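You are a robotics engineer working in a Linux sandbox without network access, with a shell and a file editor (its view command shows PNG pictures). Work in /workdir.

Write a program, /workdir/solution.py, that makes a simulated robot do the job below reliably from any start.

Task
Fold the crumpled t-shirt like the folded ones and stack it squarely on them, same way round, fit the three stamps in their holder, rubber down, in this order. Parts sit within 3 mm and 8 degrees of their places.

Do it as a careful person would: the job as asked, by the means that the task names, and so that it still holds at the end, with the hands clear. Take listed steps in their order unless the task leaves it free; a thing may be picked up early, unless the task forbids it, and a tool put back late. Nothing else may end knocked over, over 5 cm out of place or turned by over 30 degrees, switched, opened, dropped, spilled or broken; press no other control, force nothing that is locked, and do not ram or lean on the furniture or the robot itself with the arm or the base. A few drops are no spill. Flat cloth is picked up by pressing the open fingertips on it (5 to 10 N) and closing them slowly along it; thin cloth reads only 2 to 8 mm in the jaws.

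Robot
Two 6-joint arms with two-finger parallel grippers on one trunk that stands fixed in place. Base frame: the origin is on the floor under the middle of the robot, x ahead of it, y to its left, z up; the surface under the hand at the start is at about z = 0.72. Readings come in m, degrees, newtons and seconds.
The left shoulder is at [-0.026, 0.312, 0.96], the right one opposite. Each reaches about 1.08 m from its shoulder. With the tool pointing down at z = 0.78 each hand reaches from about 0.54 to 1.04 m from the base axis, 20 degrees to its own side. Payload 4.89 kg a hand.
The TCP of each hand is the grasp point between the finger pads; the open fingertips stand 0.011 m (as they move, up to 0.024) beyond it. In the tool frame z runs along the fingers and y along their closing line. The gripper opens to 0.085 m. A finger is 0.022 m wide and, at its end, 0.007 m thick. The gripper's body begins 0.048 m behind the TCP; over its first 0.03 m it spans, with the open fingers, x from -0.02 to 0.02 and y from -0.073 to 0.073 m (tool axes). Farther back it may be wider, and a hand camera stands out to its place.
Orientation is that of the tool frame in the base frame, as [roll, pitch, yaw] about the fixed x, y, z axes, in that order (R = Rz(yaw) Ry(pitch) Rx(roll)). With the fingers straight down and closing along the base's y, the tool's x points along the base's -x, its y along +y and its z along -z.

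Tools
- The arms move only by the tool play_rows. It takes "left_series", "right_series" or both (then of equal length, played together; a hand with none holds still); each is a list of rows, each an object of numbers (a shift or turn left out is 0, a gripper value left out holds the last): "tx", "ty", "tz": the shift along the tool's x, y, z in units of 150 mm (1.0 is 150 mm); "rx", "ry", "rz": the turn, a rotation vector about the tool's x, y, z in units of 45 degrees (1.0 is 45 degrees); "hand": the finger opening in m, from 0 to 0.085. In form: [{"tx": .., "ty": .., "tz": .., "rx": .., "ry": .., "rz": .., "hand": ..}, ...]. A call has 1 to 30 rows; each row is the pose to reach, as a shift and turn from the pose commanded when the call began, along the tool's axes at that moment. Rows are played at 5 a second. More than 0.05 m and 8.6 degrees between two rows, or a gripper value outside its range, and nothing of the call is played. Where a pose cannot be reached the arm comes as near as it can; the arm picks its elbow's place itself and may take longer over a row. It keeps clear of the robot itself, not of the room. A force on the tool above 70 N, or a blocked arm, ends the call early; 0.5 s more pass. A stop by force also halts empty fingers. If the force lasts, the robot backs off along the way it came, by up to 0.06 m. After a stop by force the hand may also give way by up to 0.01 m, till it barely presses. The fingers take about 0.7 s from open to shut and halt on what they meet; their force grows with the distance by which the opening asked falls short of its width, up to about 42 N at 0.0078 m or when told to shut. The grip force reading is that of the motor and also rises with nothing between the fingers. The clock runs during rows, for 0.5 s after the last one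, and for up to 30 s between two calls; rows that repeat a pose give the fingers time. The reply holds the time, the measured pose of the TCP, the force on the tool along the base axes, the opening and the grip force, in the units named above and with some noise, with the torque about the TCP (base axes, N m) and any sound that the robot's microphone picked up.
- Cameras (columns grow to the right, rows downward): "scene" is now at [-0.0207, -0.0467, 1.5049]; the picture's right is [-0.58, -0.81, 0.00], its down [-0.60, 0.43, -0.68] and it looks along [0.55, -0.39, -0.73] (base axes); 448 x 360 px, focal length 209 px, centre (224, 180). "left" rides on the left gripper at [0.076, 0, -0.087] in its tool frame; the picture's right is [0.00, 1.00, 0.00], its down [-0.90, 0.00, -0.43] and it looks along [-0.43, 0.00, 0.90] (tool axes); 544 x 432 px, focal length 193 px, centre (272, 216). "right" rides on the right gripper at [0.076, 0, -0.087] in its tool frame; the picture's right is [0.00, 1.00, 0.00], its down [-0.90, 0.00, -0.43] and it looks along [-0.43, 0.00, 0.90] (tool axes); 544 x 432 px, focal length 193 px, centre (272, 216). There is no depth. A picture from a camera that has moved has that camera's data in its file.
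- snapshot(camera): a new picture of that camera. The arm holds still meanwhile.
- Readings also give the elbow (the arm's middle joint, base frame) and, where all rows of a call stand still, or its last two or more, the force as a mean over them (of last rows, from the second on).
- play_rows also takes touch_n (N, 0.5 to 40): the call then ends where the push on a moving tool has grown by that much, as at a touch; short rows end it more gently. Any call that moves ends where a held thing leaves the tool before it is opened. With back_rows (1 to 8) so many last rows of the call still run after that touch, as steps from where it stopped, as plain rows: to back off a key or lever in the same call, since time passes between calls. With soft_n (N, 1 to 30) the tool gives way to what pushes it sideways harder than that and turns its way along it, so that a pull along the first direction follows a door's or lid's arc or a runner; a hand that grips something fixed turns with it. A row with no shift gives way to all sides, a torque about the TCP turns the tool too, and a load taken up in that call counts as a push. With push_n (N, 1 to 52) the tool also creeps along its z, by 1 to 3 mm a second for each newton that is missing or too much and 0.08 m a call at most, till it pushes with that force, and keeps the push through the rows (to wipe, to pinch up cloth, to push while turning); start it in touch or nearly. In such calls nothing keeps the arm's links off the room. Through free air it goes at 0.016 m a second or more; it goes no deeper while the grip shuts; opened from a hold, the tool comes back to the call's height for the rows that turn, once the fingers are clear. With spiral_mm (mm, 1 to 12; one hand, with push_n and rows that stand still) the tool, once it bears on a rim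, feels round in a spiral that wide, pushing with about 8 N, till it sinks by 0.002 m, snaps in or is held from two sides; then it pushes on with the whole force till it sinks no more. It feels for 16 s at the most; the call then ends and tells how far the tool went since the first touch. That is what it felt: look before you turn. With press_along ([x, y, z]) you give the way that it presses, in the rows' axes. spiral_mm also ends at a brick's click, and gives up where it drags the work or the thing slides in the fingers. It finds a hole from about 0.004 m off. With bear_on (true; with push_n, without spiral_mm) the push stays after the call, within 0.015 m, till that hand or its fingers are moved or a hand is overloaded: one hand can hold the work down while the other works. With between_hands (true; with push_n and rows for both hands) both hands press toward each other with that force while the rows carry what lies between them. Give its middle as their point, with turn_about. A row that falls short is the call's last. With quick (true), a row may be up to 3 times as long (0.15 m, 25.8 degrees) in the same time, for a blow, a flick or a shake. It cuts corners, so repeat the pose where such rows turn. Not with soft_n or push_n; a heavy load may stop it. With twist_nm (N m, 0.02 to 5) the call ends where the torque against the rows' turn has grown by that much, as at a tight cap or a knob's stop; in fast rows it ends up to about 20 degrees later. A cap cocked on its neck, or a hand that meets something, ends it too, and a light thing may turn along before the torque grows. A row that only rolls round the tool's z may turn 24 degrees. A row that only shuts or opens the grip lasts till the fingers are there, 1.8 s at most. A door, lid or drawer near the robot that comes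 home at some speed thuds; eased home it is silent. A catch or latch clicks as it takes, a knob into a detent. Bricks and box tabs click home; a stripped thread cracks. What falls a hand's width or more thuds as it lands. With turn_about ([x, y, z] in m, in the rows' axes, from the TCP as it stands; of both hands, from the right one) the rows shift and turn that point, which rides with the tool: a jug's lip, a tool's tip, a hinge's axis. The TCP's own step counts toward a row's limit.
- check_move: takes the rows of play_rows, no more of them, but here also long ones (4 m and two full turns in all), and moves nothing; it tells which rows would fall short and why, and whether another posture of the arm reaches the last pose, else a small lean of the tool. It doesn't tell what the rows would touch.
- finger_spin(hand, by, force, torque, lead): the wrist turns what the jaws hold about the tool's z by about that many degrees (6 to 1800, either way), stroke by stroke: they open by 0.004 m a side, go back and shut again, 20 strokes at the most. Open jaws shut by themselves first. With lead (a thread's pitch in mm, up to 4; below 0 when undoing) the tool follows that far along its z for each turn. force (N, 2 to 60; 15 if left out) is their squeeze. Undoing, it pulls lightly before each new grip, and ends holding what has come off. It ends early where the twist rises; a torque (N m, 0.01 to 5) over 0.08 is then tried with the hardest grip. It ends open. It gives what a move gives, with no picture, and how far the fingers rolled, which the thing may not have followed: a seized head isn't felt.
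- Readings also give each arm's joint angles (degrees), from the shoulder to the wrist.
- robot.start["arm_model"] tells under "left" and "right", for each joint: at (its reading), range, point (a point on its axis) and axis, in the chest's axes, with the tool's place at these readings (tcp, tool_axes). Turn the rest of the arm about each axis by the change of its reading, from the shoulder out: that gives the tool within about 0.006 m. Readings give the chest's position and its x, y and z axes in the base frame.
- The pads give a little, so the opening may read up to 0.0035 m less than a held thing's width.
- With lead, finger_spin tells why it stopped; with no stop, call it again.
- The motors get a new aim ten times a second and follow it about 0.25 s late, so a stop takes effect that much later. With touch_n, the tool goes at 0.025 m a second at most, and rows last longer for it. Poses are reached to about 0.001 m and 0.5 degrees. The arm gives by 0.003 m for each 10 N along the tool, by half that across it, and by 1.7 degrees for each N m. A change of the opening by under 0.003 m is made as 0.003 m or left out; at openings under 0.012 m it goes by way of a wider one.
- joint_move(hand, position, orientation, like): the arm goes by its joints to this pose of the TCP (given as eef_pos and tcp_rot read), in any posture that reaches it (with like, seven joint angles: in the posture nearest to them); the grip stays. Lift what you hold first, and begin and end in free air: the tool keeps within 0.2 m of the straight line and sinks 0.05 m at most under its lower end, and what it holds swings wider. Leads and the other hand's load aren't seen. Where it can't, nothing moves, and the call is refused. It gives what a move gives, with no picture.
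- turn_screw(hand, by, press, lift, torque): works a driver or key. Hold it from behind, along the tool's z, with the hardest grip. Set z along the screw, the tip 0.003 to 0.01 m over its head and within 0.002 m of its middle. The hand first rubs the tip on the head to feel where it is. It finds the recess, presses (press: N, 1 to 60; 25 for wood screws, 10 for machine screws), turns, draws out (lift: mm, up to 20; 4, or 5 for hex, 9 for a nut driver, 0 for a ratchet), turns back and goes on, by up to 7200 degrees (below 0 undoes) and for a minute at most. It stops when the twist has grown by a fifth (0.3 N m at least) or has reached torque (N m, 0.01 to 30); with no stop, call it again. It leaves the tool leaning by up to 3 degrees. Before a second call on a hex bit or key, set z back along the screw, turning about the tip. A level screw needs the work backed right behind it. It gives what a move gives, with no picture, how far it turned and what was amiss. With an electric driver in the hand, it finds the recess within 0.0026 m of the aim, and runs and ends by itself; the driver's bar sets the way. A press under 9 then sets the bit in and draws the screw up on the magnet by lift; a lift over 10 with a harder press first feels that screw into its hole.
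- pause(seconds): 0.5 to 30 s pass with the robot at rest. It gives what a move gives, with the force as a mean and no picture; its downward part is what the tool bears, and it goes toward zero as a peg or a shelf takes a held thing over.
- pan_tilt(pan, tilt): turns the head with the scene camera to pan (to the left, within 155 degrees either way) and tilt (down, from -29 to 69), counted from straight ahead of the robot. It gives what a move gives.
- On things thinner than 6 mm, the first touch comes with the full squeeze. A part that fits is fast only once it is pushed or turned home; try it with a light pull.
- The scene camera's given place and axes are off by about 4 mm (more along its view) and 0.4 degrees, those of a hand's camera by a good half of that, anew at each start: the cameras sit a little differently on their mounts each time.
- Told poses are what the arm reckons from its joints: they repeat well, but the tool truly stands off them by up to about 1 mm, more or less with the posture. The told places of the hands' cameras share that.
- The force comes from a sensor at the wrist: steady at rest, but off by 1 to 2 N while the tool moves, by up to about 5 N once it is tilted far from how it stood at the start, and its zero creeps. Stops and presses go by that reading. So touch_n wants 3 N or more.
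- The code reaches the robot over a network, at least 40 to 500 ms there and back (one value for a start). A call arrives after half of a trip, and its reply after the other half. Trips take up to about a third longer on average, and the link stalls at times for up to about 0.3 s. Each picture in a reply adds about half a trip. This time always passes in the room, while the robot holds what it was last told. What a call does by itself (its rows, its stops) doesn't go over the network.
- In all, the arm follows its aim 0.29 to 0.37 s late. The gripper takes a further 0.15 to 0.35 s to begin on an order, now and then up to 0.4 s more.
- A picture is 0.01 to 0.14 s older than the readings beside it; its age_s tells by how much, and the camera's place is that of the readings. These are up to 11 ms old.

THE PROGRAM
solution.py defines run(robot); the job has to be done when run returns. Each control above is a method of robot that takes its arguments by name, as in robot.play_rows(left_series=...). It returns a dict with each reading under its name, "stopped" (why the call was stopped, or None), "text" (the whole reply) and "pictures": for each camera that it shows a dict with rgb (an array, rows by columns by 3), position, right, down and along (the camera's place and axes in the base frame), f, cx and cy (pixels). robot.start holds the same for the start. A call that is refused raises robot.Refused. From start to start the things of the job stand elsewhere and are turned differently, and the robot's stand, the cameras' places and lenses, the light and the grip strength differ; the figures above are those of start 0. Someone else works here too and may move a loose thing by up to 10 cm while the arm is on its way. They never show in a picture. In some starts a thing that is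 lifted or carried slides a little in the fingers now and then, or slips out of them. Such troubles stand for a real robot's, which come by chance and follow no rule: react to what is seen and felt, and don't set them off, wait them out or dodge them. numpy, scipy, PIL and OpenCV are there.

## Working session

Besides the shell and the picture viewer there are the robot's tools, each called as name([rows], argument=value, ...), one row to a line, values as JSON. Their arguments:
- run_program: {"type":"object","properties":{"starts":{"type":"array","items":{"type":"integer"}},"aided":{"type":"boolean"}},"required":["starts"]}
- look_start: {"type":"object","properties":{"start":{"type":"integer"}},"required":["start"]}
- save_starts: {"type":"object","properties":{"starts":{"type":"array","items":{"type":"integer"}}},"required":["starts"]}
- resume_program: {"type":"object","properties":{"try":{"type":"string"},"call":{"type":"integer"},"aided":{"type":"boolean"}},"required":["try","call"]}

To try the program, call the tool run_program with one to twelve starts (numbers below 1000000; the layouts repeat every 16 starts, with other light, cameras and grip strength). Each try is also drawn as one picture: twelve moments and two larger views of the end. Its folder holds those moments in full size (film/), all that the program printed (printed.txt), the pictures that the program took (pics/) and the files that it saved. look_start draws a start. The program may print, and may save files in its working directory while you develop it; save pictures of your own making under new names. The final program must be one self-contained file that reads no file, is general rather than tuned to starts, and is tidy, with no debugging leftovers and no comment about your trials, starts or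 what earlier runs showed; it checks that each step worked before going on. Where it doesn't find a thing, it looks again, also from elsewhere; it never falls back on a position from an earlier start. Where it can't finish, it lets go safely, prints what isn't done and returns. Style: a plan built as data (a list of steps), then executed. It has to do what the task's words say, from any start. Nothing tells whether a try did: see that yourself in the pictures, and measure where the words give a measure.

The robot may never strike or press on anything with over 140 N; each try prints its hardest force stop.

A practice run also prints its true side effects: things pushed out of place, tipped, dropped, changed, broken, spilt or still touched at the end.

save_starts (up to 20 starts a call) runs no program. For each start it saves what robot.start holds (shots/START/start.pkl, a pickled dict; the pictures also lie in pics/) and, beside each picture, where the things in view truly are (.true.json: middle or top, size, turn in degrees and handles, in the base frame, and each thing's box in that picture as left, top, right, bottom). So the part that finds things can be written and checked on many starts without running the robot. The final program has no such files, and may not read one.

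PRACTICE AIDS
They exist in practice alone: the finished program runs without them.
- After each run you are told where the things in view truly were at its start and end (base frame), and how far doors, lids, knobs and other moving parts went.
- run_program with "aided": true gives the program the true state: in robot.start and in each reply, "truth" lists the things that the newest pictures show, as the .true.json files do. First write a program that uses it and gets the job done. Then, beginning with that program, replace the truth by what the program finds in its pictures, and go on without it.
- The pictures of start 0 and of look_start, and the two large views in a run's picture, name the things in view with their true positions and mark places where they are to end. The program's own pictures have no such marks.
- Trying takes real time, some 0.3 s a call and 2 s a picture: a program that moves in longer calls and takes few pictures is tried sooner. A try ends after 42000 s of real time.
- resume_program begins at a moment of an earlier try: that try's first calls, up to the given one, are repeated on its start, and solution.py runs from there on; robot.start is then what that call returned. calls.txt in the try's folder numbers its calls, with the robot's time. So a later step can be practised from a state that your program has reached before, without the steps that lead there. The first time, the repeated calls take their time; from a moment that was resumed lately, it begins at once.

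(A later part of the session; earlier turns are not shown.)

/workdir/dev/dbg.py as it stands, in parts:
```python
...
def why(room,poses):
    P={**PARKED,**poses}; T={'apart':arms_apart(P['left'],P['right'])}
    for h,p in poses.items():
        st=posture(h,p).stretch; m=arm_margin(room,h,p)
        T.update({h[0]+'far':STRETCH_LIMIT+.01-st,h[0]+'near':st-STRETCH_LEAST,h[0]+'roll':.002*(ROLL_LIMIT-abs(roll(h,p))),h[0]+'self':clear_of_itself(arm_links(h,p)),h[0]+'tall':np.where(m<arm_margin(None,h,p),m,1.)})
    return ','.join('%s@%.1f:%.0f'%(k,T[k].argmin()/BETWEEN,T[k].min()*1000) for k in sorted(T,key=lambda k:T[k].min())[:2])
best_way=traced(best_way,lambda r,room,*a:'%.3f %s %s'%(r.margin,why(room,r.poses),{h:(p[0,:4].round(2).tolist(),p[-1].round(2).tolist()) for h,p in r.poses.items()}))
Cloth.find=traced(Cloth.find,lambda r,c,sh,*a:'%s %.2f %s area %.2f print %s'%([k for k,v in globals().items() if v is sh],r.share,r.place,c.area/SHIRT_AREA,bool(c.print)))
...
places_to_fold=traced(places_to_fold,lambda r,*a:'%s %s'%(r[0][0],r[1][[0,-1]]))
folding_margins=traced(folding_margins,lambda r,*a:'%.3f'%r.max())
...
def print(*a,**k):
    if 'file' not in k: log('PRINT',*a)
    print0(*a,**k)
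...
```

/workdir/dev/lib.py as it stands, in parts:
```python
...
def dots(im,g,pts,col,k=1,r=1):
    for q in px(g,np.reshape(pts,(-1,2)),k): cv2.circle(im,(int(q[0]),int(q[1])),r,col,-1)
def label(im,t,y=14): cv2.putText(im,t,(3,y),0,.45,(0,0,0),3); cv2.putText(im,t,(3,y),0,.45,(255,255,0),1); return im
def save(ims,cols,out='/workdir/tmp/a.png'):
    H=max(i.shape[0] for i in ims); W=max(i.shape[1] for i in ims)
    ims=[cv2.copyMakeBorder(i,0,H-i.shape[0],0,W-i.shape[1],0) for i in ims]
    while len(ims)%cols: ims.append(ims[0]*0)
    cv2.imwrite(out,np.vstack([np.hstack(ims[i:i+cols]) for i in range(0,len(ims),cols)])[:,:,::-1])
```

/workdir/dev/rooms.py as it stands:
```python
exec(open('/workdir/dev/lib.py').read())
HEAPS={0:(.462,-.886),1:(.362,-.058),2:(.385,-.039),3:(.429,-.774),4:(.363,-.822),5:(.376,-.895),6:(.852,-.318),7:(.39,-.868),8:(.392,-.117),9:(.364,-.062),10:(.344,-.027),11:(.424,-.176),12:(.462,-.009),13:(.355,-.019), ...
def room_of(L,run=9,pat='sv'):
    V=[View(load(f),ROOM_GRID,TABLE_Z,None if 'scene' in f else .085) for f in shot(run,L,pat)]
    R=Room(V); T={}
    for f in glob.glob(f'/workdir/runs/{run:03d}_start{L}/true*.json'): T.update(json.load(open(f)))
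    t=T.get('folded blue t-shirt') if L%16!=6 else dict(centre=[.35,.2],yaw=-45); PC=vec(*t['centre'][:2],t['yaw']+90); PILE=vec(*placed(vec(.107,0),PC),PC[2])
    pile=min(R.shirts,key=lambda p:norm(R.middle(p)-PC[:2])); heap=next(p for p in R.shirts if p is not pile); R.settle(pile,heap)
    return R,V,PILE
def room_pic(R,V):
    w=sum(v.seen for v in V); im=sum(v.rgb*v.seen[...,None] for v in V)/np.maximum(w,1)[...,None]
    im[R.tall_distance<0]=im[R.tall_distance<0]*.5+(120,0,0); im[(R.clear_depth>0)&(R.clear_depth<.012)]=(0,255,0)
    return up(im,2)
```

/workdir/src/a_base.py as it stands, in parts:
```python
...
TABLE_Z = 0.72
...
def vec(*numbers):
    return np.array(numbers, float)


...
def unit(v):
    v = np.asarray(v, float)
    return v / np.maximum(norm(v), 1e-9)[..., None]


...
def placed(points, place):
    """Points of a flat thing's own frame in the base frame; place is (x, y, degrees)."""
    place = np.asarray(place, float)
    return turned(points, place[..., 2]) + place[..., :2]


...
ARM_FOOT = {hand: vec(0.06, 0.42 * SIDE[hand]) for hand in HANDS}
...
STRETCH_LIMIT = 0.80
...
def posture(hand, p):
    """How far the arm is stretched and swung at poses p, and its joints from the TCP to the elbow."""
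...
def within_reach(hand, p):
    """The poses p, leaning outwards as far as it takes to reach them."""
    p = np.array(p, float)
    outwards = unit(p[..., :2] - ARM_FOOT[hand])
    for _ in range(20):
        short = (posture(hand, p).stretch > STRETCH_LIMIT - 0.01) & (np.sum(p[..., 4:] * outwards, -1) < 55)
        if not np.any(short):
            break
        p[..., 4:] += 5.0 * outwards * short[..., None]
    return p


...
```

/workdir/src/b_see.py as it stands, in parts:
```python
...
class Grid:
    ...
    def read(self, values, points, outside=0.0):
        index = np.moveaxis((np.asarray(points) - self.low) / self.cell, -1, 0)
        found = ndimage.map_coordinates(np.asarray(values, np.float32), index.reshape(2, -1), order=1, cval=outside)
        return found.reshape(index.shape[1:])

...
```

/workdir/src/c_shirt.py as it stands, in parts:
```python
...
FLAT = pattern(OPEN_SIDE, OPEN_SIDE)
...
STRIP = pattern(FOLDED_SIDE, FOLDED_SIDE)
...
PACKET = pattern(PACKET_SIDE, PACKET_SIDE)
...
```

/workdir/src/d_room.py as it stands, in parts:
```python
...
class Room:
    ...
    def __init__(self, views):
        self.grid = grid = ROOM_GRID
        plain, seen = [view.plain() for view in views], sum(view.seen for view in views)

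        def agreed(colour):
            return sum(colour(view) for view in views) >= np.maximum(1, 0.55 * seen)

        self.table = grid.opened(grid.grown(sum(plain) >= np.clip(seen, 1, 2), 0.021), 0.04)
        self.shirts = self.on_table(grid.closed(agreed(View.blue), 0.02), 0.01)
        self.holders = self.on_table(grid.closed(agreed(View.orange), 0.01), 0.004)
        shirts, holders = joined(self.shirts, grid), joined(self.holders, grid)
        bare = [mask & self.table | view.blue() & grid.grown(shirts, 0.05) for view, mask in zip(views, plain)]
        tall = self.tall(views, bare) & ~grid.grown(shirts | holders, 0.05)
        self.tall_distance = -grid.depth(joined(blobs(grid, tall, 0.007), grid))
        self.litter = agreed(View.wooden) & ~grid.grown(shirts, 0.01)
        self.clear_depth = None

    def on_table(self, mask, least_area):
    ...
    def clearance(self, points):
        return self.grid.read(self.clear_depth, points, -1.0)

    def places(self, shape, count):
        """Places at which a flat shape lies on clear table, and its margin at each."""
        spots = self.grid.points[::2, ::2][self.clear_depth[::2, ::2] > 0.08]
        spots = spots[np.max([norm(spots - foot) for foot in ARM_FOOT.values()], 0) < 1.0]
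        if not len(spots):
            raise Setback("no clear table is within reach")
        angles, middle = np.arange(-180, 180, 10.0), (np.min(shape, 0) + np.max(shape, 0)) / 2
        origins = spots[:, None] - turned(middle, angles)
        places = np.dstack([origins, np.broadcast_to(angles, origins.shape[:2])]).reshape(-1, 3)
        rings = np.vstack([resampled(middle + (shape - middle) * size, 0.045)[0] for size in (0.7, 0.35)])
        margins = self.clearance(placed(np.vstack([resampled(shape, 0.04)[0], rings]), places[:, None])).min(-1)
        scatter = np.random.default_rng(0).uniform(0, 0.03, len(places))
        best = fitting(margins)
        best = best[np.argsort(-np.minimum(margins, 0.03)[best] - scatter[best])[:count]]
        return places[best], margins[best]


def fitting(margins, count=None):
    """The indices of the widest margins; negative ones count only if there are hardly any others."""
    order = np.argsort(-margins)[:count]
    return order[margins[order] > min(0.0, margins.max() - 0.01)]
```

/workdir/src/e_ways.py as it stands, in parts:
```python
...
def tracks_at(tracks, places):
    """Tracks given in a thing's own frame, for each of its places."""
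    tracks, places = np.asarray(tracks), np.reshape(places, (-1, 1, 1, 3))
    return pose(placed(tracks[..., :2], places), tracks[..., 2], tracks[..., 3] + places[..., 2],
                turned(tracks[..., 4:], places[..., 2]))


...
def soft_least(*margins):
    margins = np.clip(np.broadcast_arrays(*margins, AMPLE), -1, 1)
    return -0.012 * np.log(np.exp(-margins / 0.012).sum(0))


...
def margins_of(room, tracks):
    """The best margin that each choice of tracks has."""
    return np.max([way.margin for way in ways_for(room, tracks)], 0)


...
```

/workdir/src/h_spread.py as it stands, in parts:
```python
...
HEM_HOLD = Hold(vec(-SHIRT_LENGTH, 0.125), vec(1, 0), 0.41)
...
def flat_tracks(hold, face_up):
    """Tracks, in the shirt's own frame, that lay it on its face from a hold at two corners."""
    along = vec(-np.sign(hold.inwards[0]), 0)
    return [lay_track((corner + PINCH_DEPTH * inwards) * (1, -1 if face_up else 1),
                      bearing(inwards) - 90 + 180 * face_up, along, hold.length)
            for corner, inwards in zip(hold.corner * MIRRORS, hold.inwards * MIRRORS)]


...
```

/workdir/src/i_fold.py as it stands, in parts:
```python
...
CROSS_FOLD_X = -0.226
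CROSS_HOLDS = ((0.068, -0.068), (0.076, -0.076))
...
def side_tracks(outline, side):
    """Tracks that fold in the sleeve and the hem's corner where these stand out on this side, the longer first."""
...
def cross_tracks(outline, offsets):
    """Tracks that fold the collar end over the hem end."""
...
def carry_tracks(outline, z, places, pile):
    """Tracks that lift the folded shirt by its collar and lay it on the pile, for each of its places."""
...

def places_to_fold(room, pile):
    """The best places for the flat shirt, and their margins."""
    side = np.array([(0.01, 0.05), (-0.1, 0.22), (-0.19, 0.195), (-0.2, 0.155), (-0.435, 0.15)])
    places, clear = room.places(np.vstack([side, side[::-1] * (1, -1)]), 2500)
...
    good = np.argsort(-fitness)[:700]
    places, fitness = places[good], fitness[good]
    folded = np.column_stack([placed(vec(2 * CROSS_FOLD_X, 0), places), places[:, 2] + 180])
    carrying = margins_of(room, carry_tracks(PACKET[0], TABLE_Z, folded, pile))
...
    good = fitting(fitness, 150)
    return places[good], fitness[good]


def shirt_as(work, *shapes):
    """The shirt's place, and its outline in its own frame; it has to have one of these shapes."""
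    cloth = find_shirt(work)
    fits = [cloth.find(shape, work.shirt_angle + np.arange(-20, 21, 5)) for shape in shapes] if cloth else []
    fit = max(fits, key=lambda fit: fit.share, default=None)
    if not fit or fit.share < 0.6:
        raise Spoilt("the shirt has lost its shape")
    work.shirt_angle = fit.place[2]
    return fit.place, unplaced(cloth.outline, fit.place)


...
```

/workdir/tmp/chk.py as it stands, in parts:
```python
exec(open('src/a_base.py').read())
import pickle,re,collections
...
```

```bash
cd /workdir; python - <<'E'
s=open('src/a_base.py').read()
s=s.replace('''    outwards = unit(p[..., :2] - ARM_FOOT[hand])
    for _ in range(20):
        short = (posture(hand, p).stretch > STRETCH_LIMIT - 0.01) & (np.sum(p[..., 4:] * outwards, -1) < 55)
''','''    outwards, most = unit(p[..., :2] - ARM_FOOT[hand]), np.interp(p[..., 2], (0.85, 1.05), (55, 80))
    for _ in range(24):
        short = (posture(hand, p).stretch > STRETCH_LIMIT - 0.01) & (np.sum(p[..., 4:] * outwards, -1) < most)
''')
open('src/a_base.py','w').write(s)
s=open('src/i_fold.py').read()
old=s[s.index('def places_to_fold'):s.index('def shirt_as')]
new='''def places_to_fold(room, pile):
    """The best places for the flat shirt, with its collar towards the robot and away from it, and their margins."""
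    side = np.array([(0.01, 0.05), (-0.1, 0.22), (-0.19, 0.195), (-0.2, 0.155), (-0.435, 0.15)])
    places, clear = room.places(np.vstack([side, side[::-1] * (1, -1)]), 2500)
    fitness = soft_least(clear + 0.012, margins_of(room, tracks_at(flat_tracks(HEM_HOLD, True), places)))
    good = np.argsort(-fitness)[:700]
    places, fitness = places[good], fitness[good]
    folded = np.column_stack([placed(vec(2 * CROSS_FOLD_X, 0), places), places[:, 2] + 180])
    carrying = margins_of(room, carry_tracks(PACKET[0], TABLE_Z, folded, pile))
    fitness = soft_least(fitness, folding_margins(room, places, FLAT[0]) - 0.005, carrying)
    away = abs(places[:, 2]) < 90
    good = np.concatenate([np.flatnonzero(kind)[fitting(fitness[kind], 60)] for kind in (away, ~away) if kind.any()])
    return places[good], fitness[good]


'''
s=s.replace(old,new); open('src/i_fold.py','w').write(s)
s=open('src/d_room.py').read()
s=s.replace("np.random.default_rng(0).uniform","self.chance.uniform").replace("        self.clear_depth = None\n","        self.clear_depth, self.chance = None, np.random.default_rng(0)\n")
open('src/d_room.py','w').write(s)
E
cat > tmp/t.py <<'E'
exec(open('/workdir/dev/rooms.py').read())
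s=open('dev/dbg.py').read(); exec(s[s.index('def why'):s.index('best_way=traced')])
ims=[]
for L in map(int,sys.argv[1:]):
    R,V,PILE=room_of(L); t=time.time()
    P,F=places_to_fold(R,PILE); t=time.time()-t; im=room_pic(R,V)
    for k,col in ((abs(P[:,2])<90,(255,255,0)),(abs(P[:,2])>=90,(0,0,255))):
        if not k.any(): continue
        places,fit=P[k],F[k]; pl=places[0]; out=[]; folded = np.append(placed(vec(2 * CROSS_FOLD_X, 0), pl), pl[2] + 180)
        for n,tr in dict(lay=tracks_at(flat_tracks(HEM_HOLD, True),pl),cross=tracks_at(cross_tracks(STRIP[0], CROSS_HOLDS[0]),pl),slp=tracks_at(side_tracks(FLAT[0],1)[:1],pl),slm=tracks_at(side_tracks(FLAT[0],-1)[:1],pl),carry=carry_tracks(PACKET[0], TABLE_Z, folded, PILE)).items():
            w=best_way(R,tr); out.append(n+' '+why(R,w.poses).split(',')[0])
        print(L,len(places),'%.3f'%fit[0],pl.round(2),'clear %.0f'%(1000*R.clearance(placed(FLAT[0],pl)).min()),' '.join(out),'t %.0f'%t)
        dots(im,R.grid,placed(FLAT[0],pl),col,2)
    ims.append(label(im,str(L)))
save(ims,3)
E
python tmp/t.py 0 4 6 1 8 9 10 13 14
```

```text
0 18 -0.022 [  0.68   0.12 -40.  ] clear 10 lay lfar@0.0:-11 cross apart@0.0:-1 slp ltall@0.0:157 slm lself@0.0:138 carry rfar@1.0:29 t 11
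0 44 0.012 [   0.4     0.18 -150.  ] clear 26 lay rfar@3.0:41 cross rfar@2.0:26 slp lnear@4.0:84 slm lnear@0.0:45 carry lself@3.5:59 t 11
4 39 -0.027 [  0.67   0.12 -50.  ] clear 1 lay lfar@0.0:-14 cross apart@0.8:-11 slp ltall@0.0:113 slm lself@0.0:144 carry lnear@0.0:59 t 12
4 22 0.008 [   0.4     0.21 -150.  ] clear 10 lay rfar@2.0:34 cross rfar@2.0:28 slp lnear@4.0:80 slm lnear@0.0:47 carry lself@3.5:66 t 12
6 60 -0.208 [ 0.84  0.14 50.  ] clear -3 lay rfar@0.0:-198 cross apart@0.0:-69 slp rfar@3.0:37 slm rfar@0.0:-11 carry rself@4.2:40 t 10
6 4 -0.008 [  0.59   0.13 120.  ] clear -1 lay lfar@2.0:45 cross apart@0.0:1 slp ltall@4.0:76 slm lroll@4.0:18 carry rself@4.2:40 t 10
1 7 -0.019 [  0.57  -0.05 -80.  ] clear 34 lay rfar@3.0:30 cross apart@0.0:-12 slp ltall@0.0:20 slm ltall@4.0:86 carry lroll@2.0:52 t 17
1 60 0.004 [   0.32    0.05 -160.  ] clear 46 lay rtall@4.0:25 cross rfar@3.0:30 slp ltall@0.0:34 slm rself@0.0:33 carry lself@2.0:39 t 17
8 7 -0.020 [  0.54  -0.17 -80.  ] clear 26 lay apart@1.0:9 cross apart@0.0:-1 slp lself@4.0:91 slm lself@0.0:54 carry lself@2.0:38 t 14
8 60 0.007 [   0.32   -0.08 -150.  ] clear 32 lay apart@3.5:30 cross rfar@4.0:25 slp ltall@0.0:35 slm lnear@0.0:69 carry lself@2.0:38 t 14
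9 5 -0.035 [  0.6    0.03 -50.  ] clear 23 lay apart@4.0:-10 cross rtall@0.2:-15 slp ltall@0.0:98 slm lself@0.0:91 carry lnear@0.0:2 t 11
9 8 -0.012 [   0.3     0.05 -150.  ] clear 1 lay rtall@4.0:14 cross ltall@4.0:22 slp ltall@0.0:16 slm rself@0.0:5 carry lroll@1.0:63 t 11
10 12 -0.038 [  0.54  -0.04 -80.  ] clear 18 lay lfar@0.0:-12 cross apart@0.0:-12 slp ltall@0.0:6 slm lself@0.0:64 carry lroll@3.0:-26 t 16
10 39 -0.005 [   0.29    0.14 -170.  ] clear 42 lay rtall@4.0:15 cross rtall@3.5:8 slp ltall@0.0:48 slm rtall@4.0:28 carry lself@3.8:8 t 16
13 1 -0.042 [  0.59   0.01 -50.  ] clear 6 lay apart@4.0:-9 cross lroll@4.0:-9 slp ltall@2.5:101 slm lself@0.0:80 carry lnear@0.0:-9 t 11
13 24 -0.011 [   0.32    0.16 -160.  ] clear 13 lay rtall@4.0:-2 cross rtall@4.0:15 slp lnear@4.0:37 slm apart@0.0:10 carry ltall@0.0:93 t 11
14 6 -0.030 [  0.6   -0.04 -50.  ] clear -5 lay lfar@0.0:-24 cross rtall@0.2:-2 slp ltall@0.0:108 slm lself@0.0:74 carry lself@2.0:13 t 13
14 44 0.000 [   0.3    0.  -160. ] clear 23 lay rtall@4.0:16 cross rtall@3.8:20 slp ltall@0.0:29 slm rself@0.0:32 carry lroll@0.0:80 t 13
```

```bash
cd /workdir && ls && wc -l src/* dev/*
```

```text
dev
pics
runs
shots
solution.py
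src
start0
tmp
   305 src/a_base.py
   126 src/b_see.py
    95 src/c_parts.py
   167 src/c_shirt.py
    86 src/d_room.py
   159 src/e_ways.py
   122 src/f_worker.py
    92 src/g_find.py
   178 src/h_spread.py
   167 src/i_fold.py
    82 src/j_stamps.py
    40 src/k_plan.py
     2 dev/build.sh
    19 dev/caps.py
    74 dev/dbg.py
    18 dev/e1.py
     9 dev/e2.py
    40 dev/e3.py
    28 dev/e4.py
   163 dev/e5.py
    18 dev/e6.py
     3 dev/e7.py
    37 dev/e8.py
    22 dev/lib.py
    76 dev/lib0.py
    65 dev/mock.py
     2 dev/mockall.sh
    14 dev/mont.py
    13 dev/rooms.py
    21 dev/seq.py
    21 dev/stack.py
    20 dev/vw.py
  2284 total
```

```bash
cd /workdir && cat src/a_base.py src/b_see.py
```

```text
import contextlib
import itertools
from collections import Counter, namedtuple

import cv2
import numpy as np
from scipy import ndimage
from scipy.spatial import cKDTree
from scipy.spatial.transform import Rotation

HANDS = ("left", "right")
TABLE_Z = 0.72
OPEN = 0.085


class Setback(Exception):
    """An action did not work out; the scene has to be looked at anew."""


class Spoilt(Setback):
    """What earlier steps had achieved is lost."""


# ---------------------------------------------------------------- geometry

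def vec(*numbers):
    return np.array(numbers, float)


def norm(v):
    return np.linalg.norm(v, axis=-1)


def unit(v):
    v = np.asarray(v, float)
    return v / np.maximum(norm(v), 1e-9)[..., None]


def dot(a, b):
    return np.einsum("...i,...i", a, b)[..., None]


def heading(degrees):
    angle = np.radians(degrees)
    return np.stack([np.cos(angle), np.sin(angle)], -1)


def level(degrees):
    return np.concatenate([heading(degrees), np.zeros(np.shape(degrees) + (1,))], -1)


def bearing(v):
    v = np.asarray(v)
    return np.degrees(np.arctan2(v[..., 1], v[..., 0]))


def wrap(degrees, period=360.0):
    return (degrees + period / 2) % period - period / 2


def turned(points, degrees):
    points = np.asarray(points, float)
    c, s = np.cos(np.radians(degrees)), np.sin(np.radians(degrees))
    x, y = points[..., 0], points[..., 1]
    return np.stack([c * x - s * y, s * x + c * y], -1)


def placed(points, place):
    """Points of a flat thing's own frame in the base frame; place is (x, y, degrees)."""
    place = np.asarray(place, float)
    return turned(points, place[..., 2]) + place[..., :2]


def unplaced(points, place):
    return turned(np.asarray(points) - place[:2], -place[2])


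def other(hand):
    return HANDS[hand == "left"]


# ---------------------------------------------------------------- the arms' build
# A pose is (x, y, z, yaw, lean x, lean y). At yaw 0 the fingers close along the base's y;
# the lean, in degrees, is the way in which they point off the vertical.

SIDE = {"left": 1.0, "right": -1.0}
ARM_FOOT = {hand: vec(0.06, 0.42 * SIDE[hand]) for hand in HANDS}
SHOULDER_Z, UPPER_ARM, FOREARM = 0.96, 0.425, 0.392
WRIST_ASIDE, WRIST_AHEAD, TOOL_LENGTH = 0.134, 0.1, 0.242
STRETCH_LIMIT = 0.80
STRETCH_LEAST = 0.165
ROLL_LIMIT = 163.0
LINK_RADII = vec(0.02, 0.02, 0.037, 0.041, 0.045, 0.045, 0.09, 0.05, 0.097)
TRUNK = np.array([[(0.14, -0.55, 0.785), (0.14, 0.55, 0.785)], [(-0.086, 0, 0.8), (-0.086, 0, 1.5)]])
TRUNK_RADII = vec(0.035, 0.07)


def pose(xy, z, yaw=0.0, lean=(0.0, 0.0)):
    xy, lean = np.asarray(xy, float), np.asarray(lean, float)
    return np.stack(np.broadcast_arrays(xy[..., 0], xy[..., 1], z, yaw, lean[..., 0], lean[..., 1]), -1)


def raised(p, by):
    return p + vec(0, 0, by, 0, 0, 0)


def tool_axes(p):
    tilt = Rotation.from_rotvec([p[5], -p[4], 0], degrees=True)
    return (tilt * Rotation.from_euler("z", p[3], degrees=True)).as_matrix() @ np.diag([-1.0, 1.0, -1.0])


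def pointing(p):
    tilt = np.radians(norm(p[..., 4:]))[..., None]
    return np.concatenate([unit(p[..., 4:]) * np.sin(tilt), -np.cos(tilt)], -1)


def fingertip(gap):
    """How far the fingertips stand beyond the TCP at this opening."""
    return 0.011 + 0.94 * (np.sqrt(0.05715 ** 2 - (gap / 2 - 0.005) ** 2) - 0.0431)


Posture = namedtuple("Posture", "stretch swing joints")


def posture(hand, p):
    """How far the arm is stretched and swung at poses p, and its joints from the TCP to the elbow."""
    along = pointing(p)
    wrist = p[..., :3] - TOOL_LENGTH * along
    out = wrist[..., :2] - ARM_FOOT[hand]
    swing = bearing(out) + SIDE[hand] * np.degrees(np.arcsin(WRIST_ASIDE / np.maximum(norm(out), WRIST_ASIDE)))
    aside = level(swing - 90 * SIDE[hand])
    knuckle = wrist - WRIST_AHEAD * SIDE[hand] * unit(np.cross(aside, along))
    forearm_end = knuckle - WRIST_ASIDE * aside
    shoulder = np.append(ARM_FOOT[hand], SHOULDER_Z)
    stretch = norm(forearm_end - shoulder)
    line = unit(forearm_end - shoulder)
    ahead = np.minimum((stretch ** 2 + UPPER_ARM ** 2 - FOREARM ** 2) / (2 * stretch), UPPER_ARM)[..., None]
    elbow = shoulder + ahead * line + np.sqrt(UPPER_ARM ** 2 - ahead ** 2) * SIDE[hand] * np.cross(aside, line)
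    return Posture(stretch, swing, np.stack([p[..., :3], wrist, knuckle, forearm_end, elbow], -2))


def within_reach(hand, p):
    """The poses p, leaning outwards as far as it takes to reach them."""
    p = np.array(p, float)
    outwards, most = unit(p[..., :2] - ARM_FOOT[hand]), np.interp(p[..., 2], (0.85, 1.05), (55, 80))
    for _ in range(24):
        short = (posture(hand, p).stretch > STRETCH_LIMIT - 0.01) & (np.sum(p[..., 4:] * outwards, -1) < most)
        if not np.any(short):
            break
        p[..., 4:] += 5.0 * outwards * short[..., None]
    return p


def roll(hand, p):
    """The last joint's turn from the middle of its range."""
    return p[..., 3] - posture(hand, p).swing


def arm_links(hand, p):
    """The ends of capsules that cover the arm, from the jaws and the camera to the shoulder."""
    _, swing, joints = posture(hand, p)
    tcp, wrist, knuckle, forearm_end, elbow = np.moveaxis(joints, -2, 0)
    along, aside, back = pointing(p), level(swing - 90 * SIDE[hand]), level(p[..., 3] + 180)
    back = unit(back - along * dot(back, along))
    jaws, lens, across = tcp - 0.03 * along, tcp - 0.1 * along, 0.05 * np.cross(along, back)
    shoulder = np.broadcast_to(np.append(ARM_FOOT[hand], SHOULDER_Z), tcp.shape)
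    ends = [(jaws - across, jaws + across), (lens, lens + 0.075 * back), (tcp - 0.09 * along, wrist - 0.04 * along),
            (wrist, knuckle), (knuckle, forearm_end), (forearm_end, elbow), (elbow, elbow + 0.16 * aside),
            (elbow + 0.144 * aside, shoulder + 0.144 * aside), (shoulder + 0.135 * aside, shoulder)]
    return np.stack([np.stack(pair, -2) for pair in ends], -3)


def capsules_apart(first, first_radii, second, second_radii):
    """The least gap between two sets of capsules."""
    (a, a_end), (b, b_end) = np.moveaxis(first[..., None, :, :], -2, 0), np.moveaxis(second[..., None, :, :, :], -2, 0)
    u, v, w = a_end - a, b_end - b, a - b
    uu, vv, uv, uw, vw = dot(u, u), dot(v, v), dot(u, v), dot(u, w), dot(v, w)
    s = np.clip((uv * vw - vv * uw) / (uu * vv - uv ** 2 + 1e-12), 0, 1)
    t = np.clip((uv * s + vw) / vv, 0, 1)
    s = np.clip((uv * t - uw) / uu, 0, 1)
    return (norm(w + s * u - t * v) - first_radii[:, None] - second_radii).min((-1, -2))


def arms_apart(left, right):
    return capsules_apart(arm_links("left", left), LINK_RADII, arm_links("right", right), LINK_RADII) - 0.01


def clear_of_itself(links):
    """The gap of an arm to the trunk, and of its hand to its own upper arm."""
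    trunk = capsules_apart(links[..., :7, :, :], LINK_RADII[:7], TRUNK, TRUNK_RADII)
    own = capsules_apart(links[..., :3, :, :], LINK_RADII[:3], links[..., 7:, :, :], LINK_RADII[7:])
    return np.minimum(trunk, own) - 0.008


# ---------------------------------------------------------------- moving

ROW_TIME = 0.2
FAST, BRISK, GENTLE = 0.55, 0.35, 0.2

Leg = namedtuple("Leg", "poses speed gaps", defaults=(FAST, {}))


def grip_leg(hands, gap):
    return Leg({}, gaps={hand: gap for hand in hands})


class Arms:
    """Plays legs of motion, given as poses in the base frame, and keeps the newest readings."""

    def __init__(self, robot):
        self.robot = robot
        self.readings = robot.start

    def call(self, control, **arguments):
        try:
            reply = getattr(self.robot, control)(**arguments)
        except self.robot.Refused as refusal:
            raise Setback(f"{control} was refused: {refusal}") from refusal
        if "left_eef_pos" in reply:
            self.readings = reply
        return reply

    def snapshot(self, camera):
        return self.call("snapshot", camera=camera)["pictures"][camera]

    def gap(self, hand):
        return self.readings[hand + "_finger_gap"]

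    def force(self, hand):
        return vec(*self.readings[hand + "_contact_force"])

    def pose(self, hand):
        position = self.readings[hand + "_eef_pos"]
        axes = Rotation.from_euler("xyz", self.readings[hand + "_tcp_rot"], degrees=True).as_matrix()
        lean = unit(axes[:2, 2]) * np.degrees(np.arctan2(norm(axes[:2, 2]), -axes[2, 2]))
        upright = Rotation.from_rotvec([-lean[1], lean[0], 0], degrees=True).as_matrix() @ axes
        p = pose(position[:2], position[2], bearing(-upright[:2, 0]), lean)
        p[3] += wrap(roll(hand, p)) - roll(hand, p)
        return p

    def aim(self, hand):
        """The pose that the hand is told to hold: where it is, plus what the arm gives under a push."""
        push = self.force(hand)[2]
        return raised(self.pose(hand), -0.0003 * push if push > 3 else 0.0)

    def rows(self, legs, quick):
        """The legs as rows for each hand; motion eases in and out wherever the hands rest."""
        hands = [hand for hand in HANDS if any(hand in leg.poses or hand in leg.gaps for leg in legs)]
        first = np.array([self.aim(hand) for hand in hands])
        here, stations = first, []
        for moving, group in itertools.groupby(legs, lambda leg: bool(leg.poses)):
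            group = list(group)
            if not moving:
                stations += [(here, leg.gaps) for leg in group]
                continue
            knots, times = [here], [0.0]
            for leg in group:
                here = np.array([leg.poses.get(hand, p) for hand, p in zip(hands, here)])
                change = here - knots[-1]
                turn = (abs(change[:, 3]) + norm(change[:, 4:])).max() / (110.0 if quick else 40.0)
                times.append(times[-1] + max(norm(change[:, :3]).max() / leg.speed, turn, 1e-3))
                knots.append(here)
            paces = np.ones(int(np.ceil(times[-1] / ROW_TIME + 1.1)))
            paces[0], paces[-1] = 0.55, 0.35
            for time in np.cumsum(paces) / paces.sum() * times[-1]:
                i = min(np.searchsorted(times, time), len(group)) - 1
                share = (time - times[i]) / (times[i + 1] - times[i])
                gaps = {hand: gap for leg in group[:i + 1] for hand, gap in leg.gaps.items()}
                stations.append((knots[i] + share * (knots[i + 1] - knots[i]), gaps))
        series = {}
        for k, hand in enumerate(hands):
            axes = tool_axes(first[k])
            series[hand + "_series"] = []
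            for poses, gaps in stations:
                shift = axes.T @ (poses[k, :3] - first[k, :3]) / 0.15
                turn = Rotation.from_matrix(axes.T @ tool_axes(poses[k])).as_rotvec(degrees=True) / 45
                row = dict(zip(("tx", "ty", "tz", "rx", "ry", "rz"), np.round([*shift, *turn], 6).tolist()))
                if hand in gaps:
                    row["hand"] = float(gaps[hand])
                series[hand + "_series"].append(row)
        return series

    def play(self, *legs, **options):
        """Plays the legs in one call where they fit into one, and returns the last reply."""
        series = self.rows(legs, quick=not options)
        count = len(next(iter(series.values())))
        if count > 30:
            if len(legs) == 1:
                halfway = {hand: (self.pose(hand) + p) / 2 for hand, p in legs[0].poses.items()}
                legs = (legs[0]._replace(poses=halfway), legs[0])
            reply = self.play(*legs[:len(legs) // 2], **options)
            return reply if cut_short(reply) else self.play(*legs[len(legs) // 2:], **options)
        if not options and any(long_rows(rows) for rows in series.values()):
            options = {"quick": True}
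        return self.call("play_rows", **series, **options)


def long_rows(rows):
    steps = np.diff([[0.0] * 6] + [list(row.values())[:6] for row in rows], axis=0)
    return norm(steps[:, :3]).max() * 0.15 > 0.049 or norm(steps[:, 3:]).max() * 45 > 8.4


def cut_short(reply):
    return bool(reply["stopped"]) or "out of reach" in reply["text"]


# ---------------------------------------------------------------- seeing

class Grid:
    """A square-celled map of the table's plane: rows run along x, columns along y."""

    def __init__(self, low, high, cell):
        self.low, self.cell = np.asarray(low, float), cell
        axes = [np.arange(a, b, cell) for a, b in zip(low, high)]
        self.points = np.stack(np.meshgrid(*axes, indexing="ij"), -1)

    def read(self, values, points, outside=0.0):
        index = np.moveaxis((np.asarray(points) - self.low) / self.cell, -1, 0)
        found = ndimage.map_coordinates(np.asarray(values, np.float32), index.reshape(2, -1), order=1, cval=outside)
        return found.reshape(index.shape[1:])

    def depth(self, mask):
        """Distance to the mask's border: positive inside, negative outside."""
        inside, outside = (cv2.distanceTransform(m.astype(np.uint8), cv2.DIST_L2, 5) for m in (mask, ~mask))
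        return (np.minimum(inside, 1e4) - np.minimum(outside, 1e4) + np.where(mask, -0.5, 0.5)) * self.cell

    def grown(self, mask, by):
        return self.depth(mask) > -by

    def opened(self, mask, by):
        return mask & self.grown(self.depth(mask) > by, by + self.cell)

    def closed(self, mask, by):
        return ~self.opened(~mask, by)

    def ring(self, mask, inner, outer):
        return abs(self.depth(mask) + (inner + outer) / 2) < (outer - inner) / 2

    def area(self, mask):
        return mask.sum() * self.cell ** 2

    def outline(self, mask, spacing=0.004):
        contours, _ = cv2.findContours(mask.astype(np.uint8), cv2.RETR_EXTERNAL, cv2.CHAIN_APPROX_NONE)
        ring = max(contours, key=cv2.contourArea)[:, 0, ::-1] * self.cell + self.low
        points, normals = resampled(ndimage.gaussian_filter1d(ring, 1.0, axis=0, mode="wrap"), spacing)
        return points + normals * self.cell / 2, normals


def resampled(ring, spacing):
    """Evenly spaced points round a closed line, anticlockwise, and their outward normals."""
    following = np.roll(ring, -1, axis=0)
    if np.sum(ring[:, 0] * following[:, 1] - ring[:, 1] * following[:, 0]) < 0:
        ring = ring[::-1]
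    ring = np.vstack([ring, ring[:1]])
    run = np.append(0, np.cumsum(norm(np.diff(ring, axis=0))))
    at = np.linspace(0, run[-1], max(8, int(run[-1] / spacing)), endpoint=False)
    points = np.stack([np.interp(at, run, ring[:, k]) for k in (0, 1)], -1)
    return points, turned(unit(np.roll(points, -1, axis=0) - np.roll(points, 1, axis=0)), -90)


def project(picture, xy, z):
    offset = np.concatenate([xy, np.broadcast_to(z, xy.shape[:-1])[..., None]], -1) - picture["position"]
    depth = np.maximum(offset @ picture["along"], 1e-4)
    return (picture["cx"] - 0.5 + picture["f"] * (offset @ picture["right"]) / depth,
            picture["cy"] - 0.5 + picture["f"] * (offset @ picture["down"]) / depth)


class View:
    """A picture laid on one level, as if seen from straight above. A hand's gap masks its fingers."""

    def __init__(self, picture, grid, z, gap=None):
        self.picture, self.grid, self.z = picture, grid, z
        self.u, self.v = u, v = project(picture, grid.points, z)
        rows, columns = picture["rgb"].shape[:2]
        self.seen = (u > 1) & (v > 1) & (u < columns - 2) & (v < rows - 2)
        if gap is not None:
            aside, below = abs(u - picture["cx"]) / picture["f"], (v - picture["cy"]) / picture["f"]
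            finger = 4.0 * gap - 0.05
            self.seen &= ~((below > 0.05) & (aside > finger) & (aside < finger + 0.37))
            self.seen &= ~((below > 0.31) & (aside > finger)) & (below < 0.62)
        self.rgb = self.laid(cv2.GaussianBlur(np.asarray(picture["rgb"], np.float32), (0, 0), 0.6))
        red, green, blue = np.moveaxis(np.log(self.rgb + 4), -1, 0)
        self.light, self.red_blue, self.red_green, self.green_blue = green, red - blue, red - green, green - blue

    def laid(self, image):
        return cv2.remap(image, self.u.astype(np.float32), self.v.astype(np.float32), cv2.INTER_LINEAR)

    def blue(self):
        return self.seen & (self.red_blue < -0.17) & (self.green_blue < 0.07)

    def red(self):
        return self.seen & (self.red_green > 0.45) & (self.green_blue < 0.35)

    def green(self):
        return self.seen & (self.red_green < -0.08) & (self.green_blue > 0.16)

    def yellow(self):
        return self.seen & (self.green_blue - 1.5 * self.red_green > 0.3) & (self.red_green > -0.05)

    def orange(self):
        glaring = (self.rgb[..., 0] > 250) & (self.red_green > 0.25) & (self.red_blue > 0.65)
        return self.seen & (glaring | (self.red_green > 0.3) & (self.green_blue > 0.42) & (self.red_blue > 0.88))

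    def wooden(self):
        return self.seen & (self.red_blue > 0.47)

    def plain(self):
        """Wide, even stretches that are neither cloth, nor floor, nor the robot's dark base."""
        shades = cv2.GaussianBlur(np.log(np.asarray(self.picture["rgb"], np.float32) + 10), (0, 0), 1.5)
        shades = np.dstack([shades[..., 1], 1.5 * (shades[..., 0] - shades[..., 2])])
        slope = np.sqrt(np.sum(np.square(np.gradient(shades, axis=(0, 1))), (0, 3)))
        even = self.seen & (self.laid(slope) < 0.015) & ~self.blue() & ~self.wooden()
        even &= self.light > np.percentile(np.append(self.light[self.seen], 0), 90) - 0.85
        return joined(blobs(self.grid, self.grid.opened(even, 0.012), 0.03), self.grid)


def blobs(grid, mask, least_area=0.0):
    """The mask's connected parts, the largest first."""
    labels, _ = ndimage.label(mask)
    areas = np.bincount(labels.ravel())[1:] * grid.cell ** 2
    return [labels == i + 1 for i in np.argsort(-areas) if areas[i] >= least_area]


def joined(pieces, grid):
    return sum(pieces, np.zeros(grid.points.shape[:2], bool))


def box_round(points):
    """The place of the smallest rectangle round the points, with its x along the short side."""
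    middle, size, angle = cv2.minAreaRect(np.float32(points * 1000))
    return vec(*np.divide(middle, 1000), angle + 90 * (size[0] > size[1]))
```

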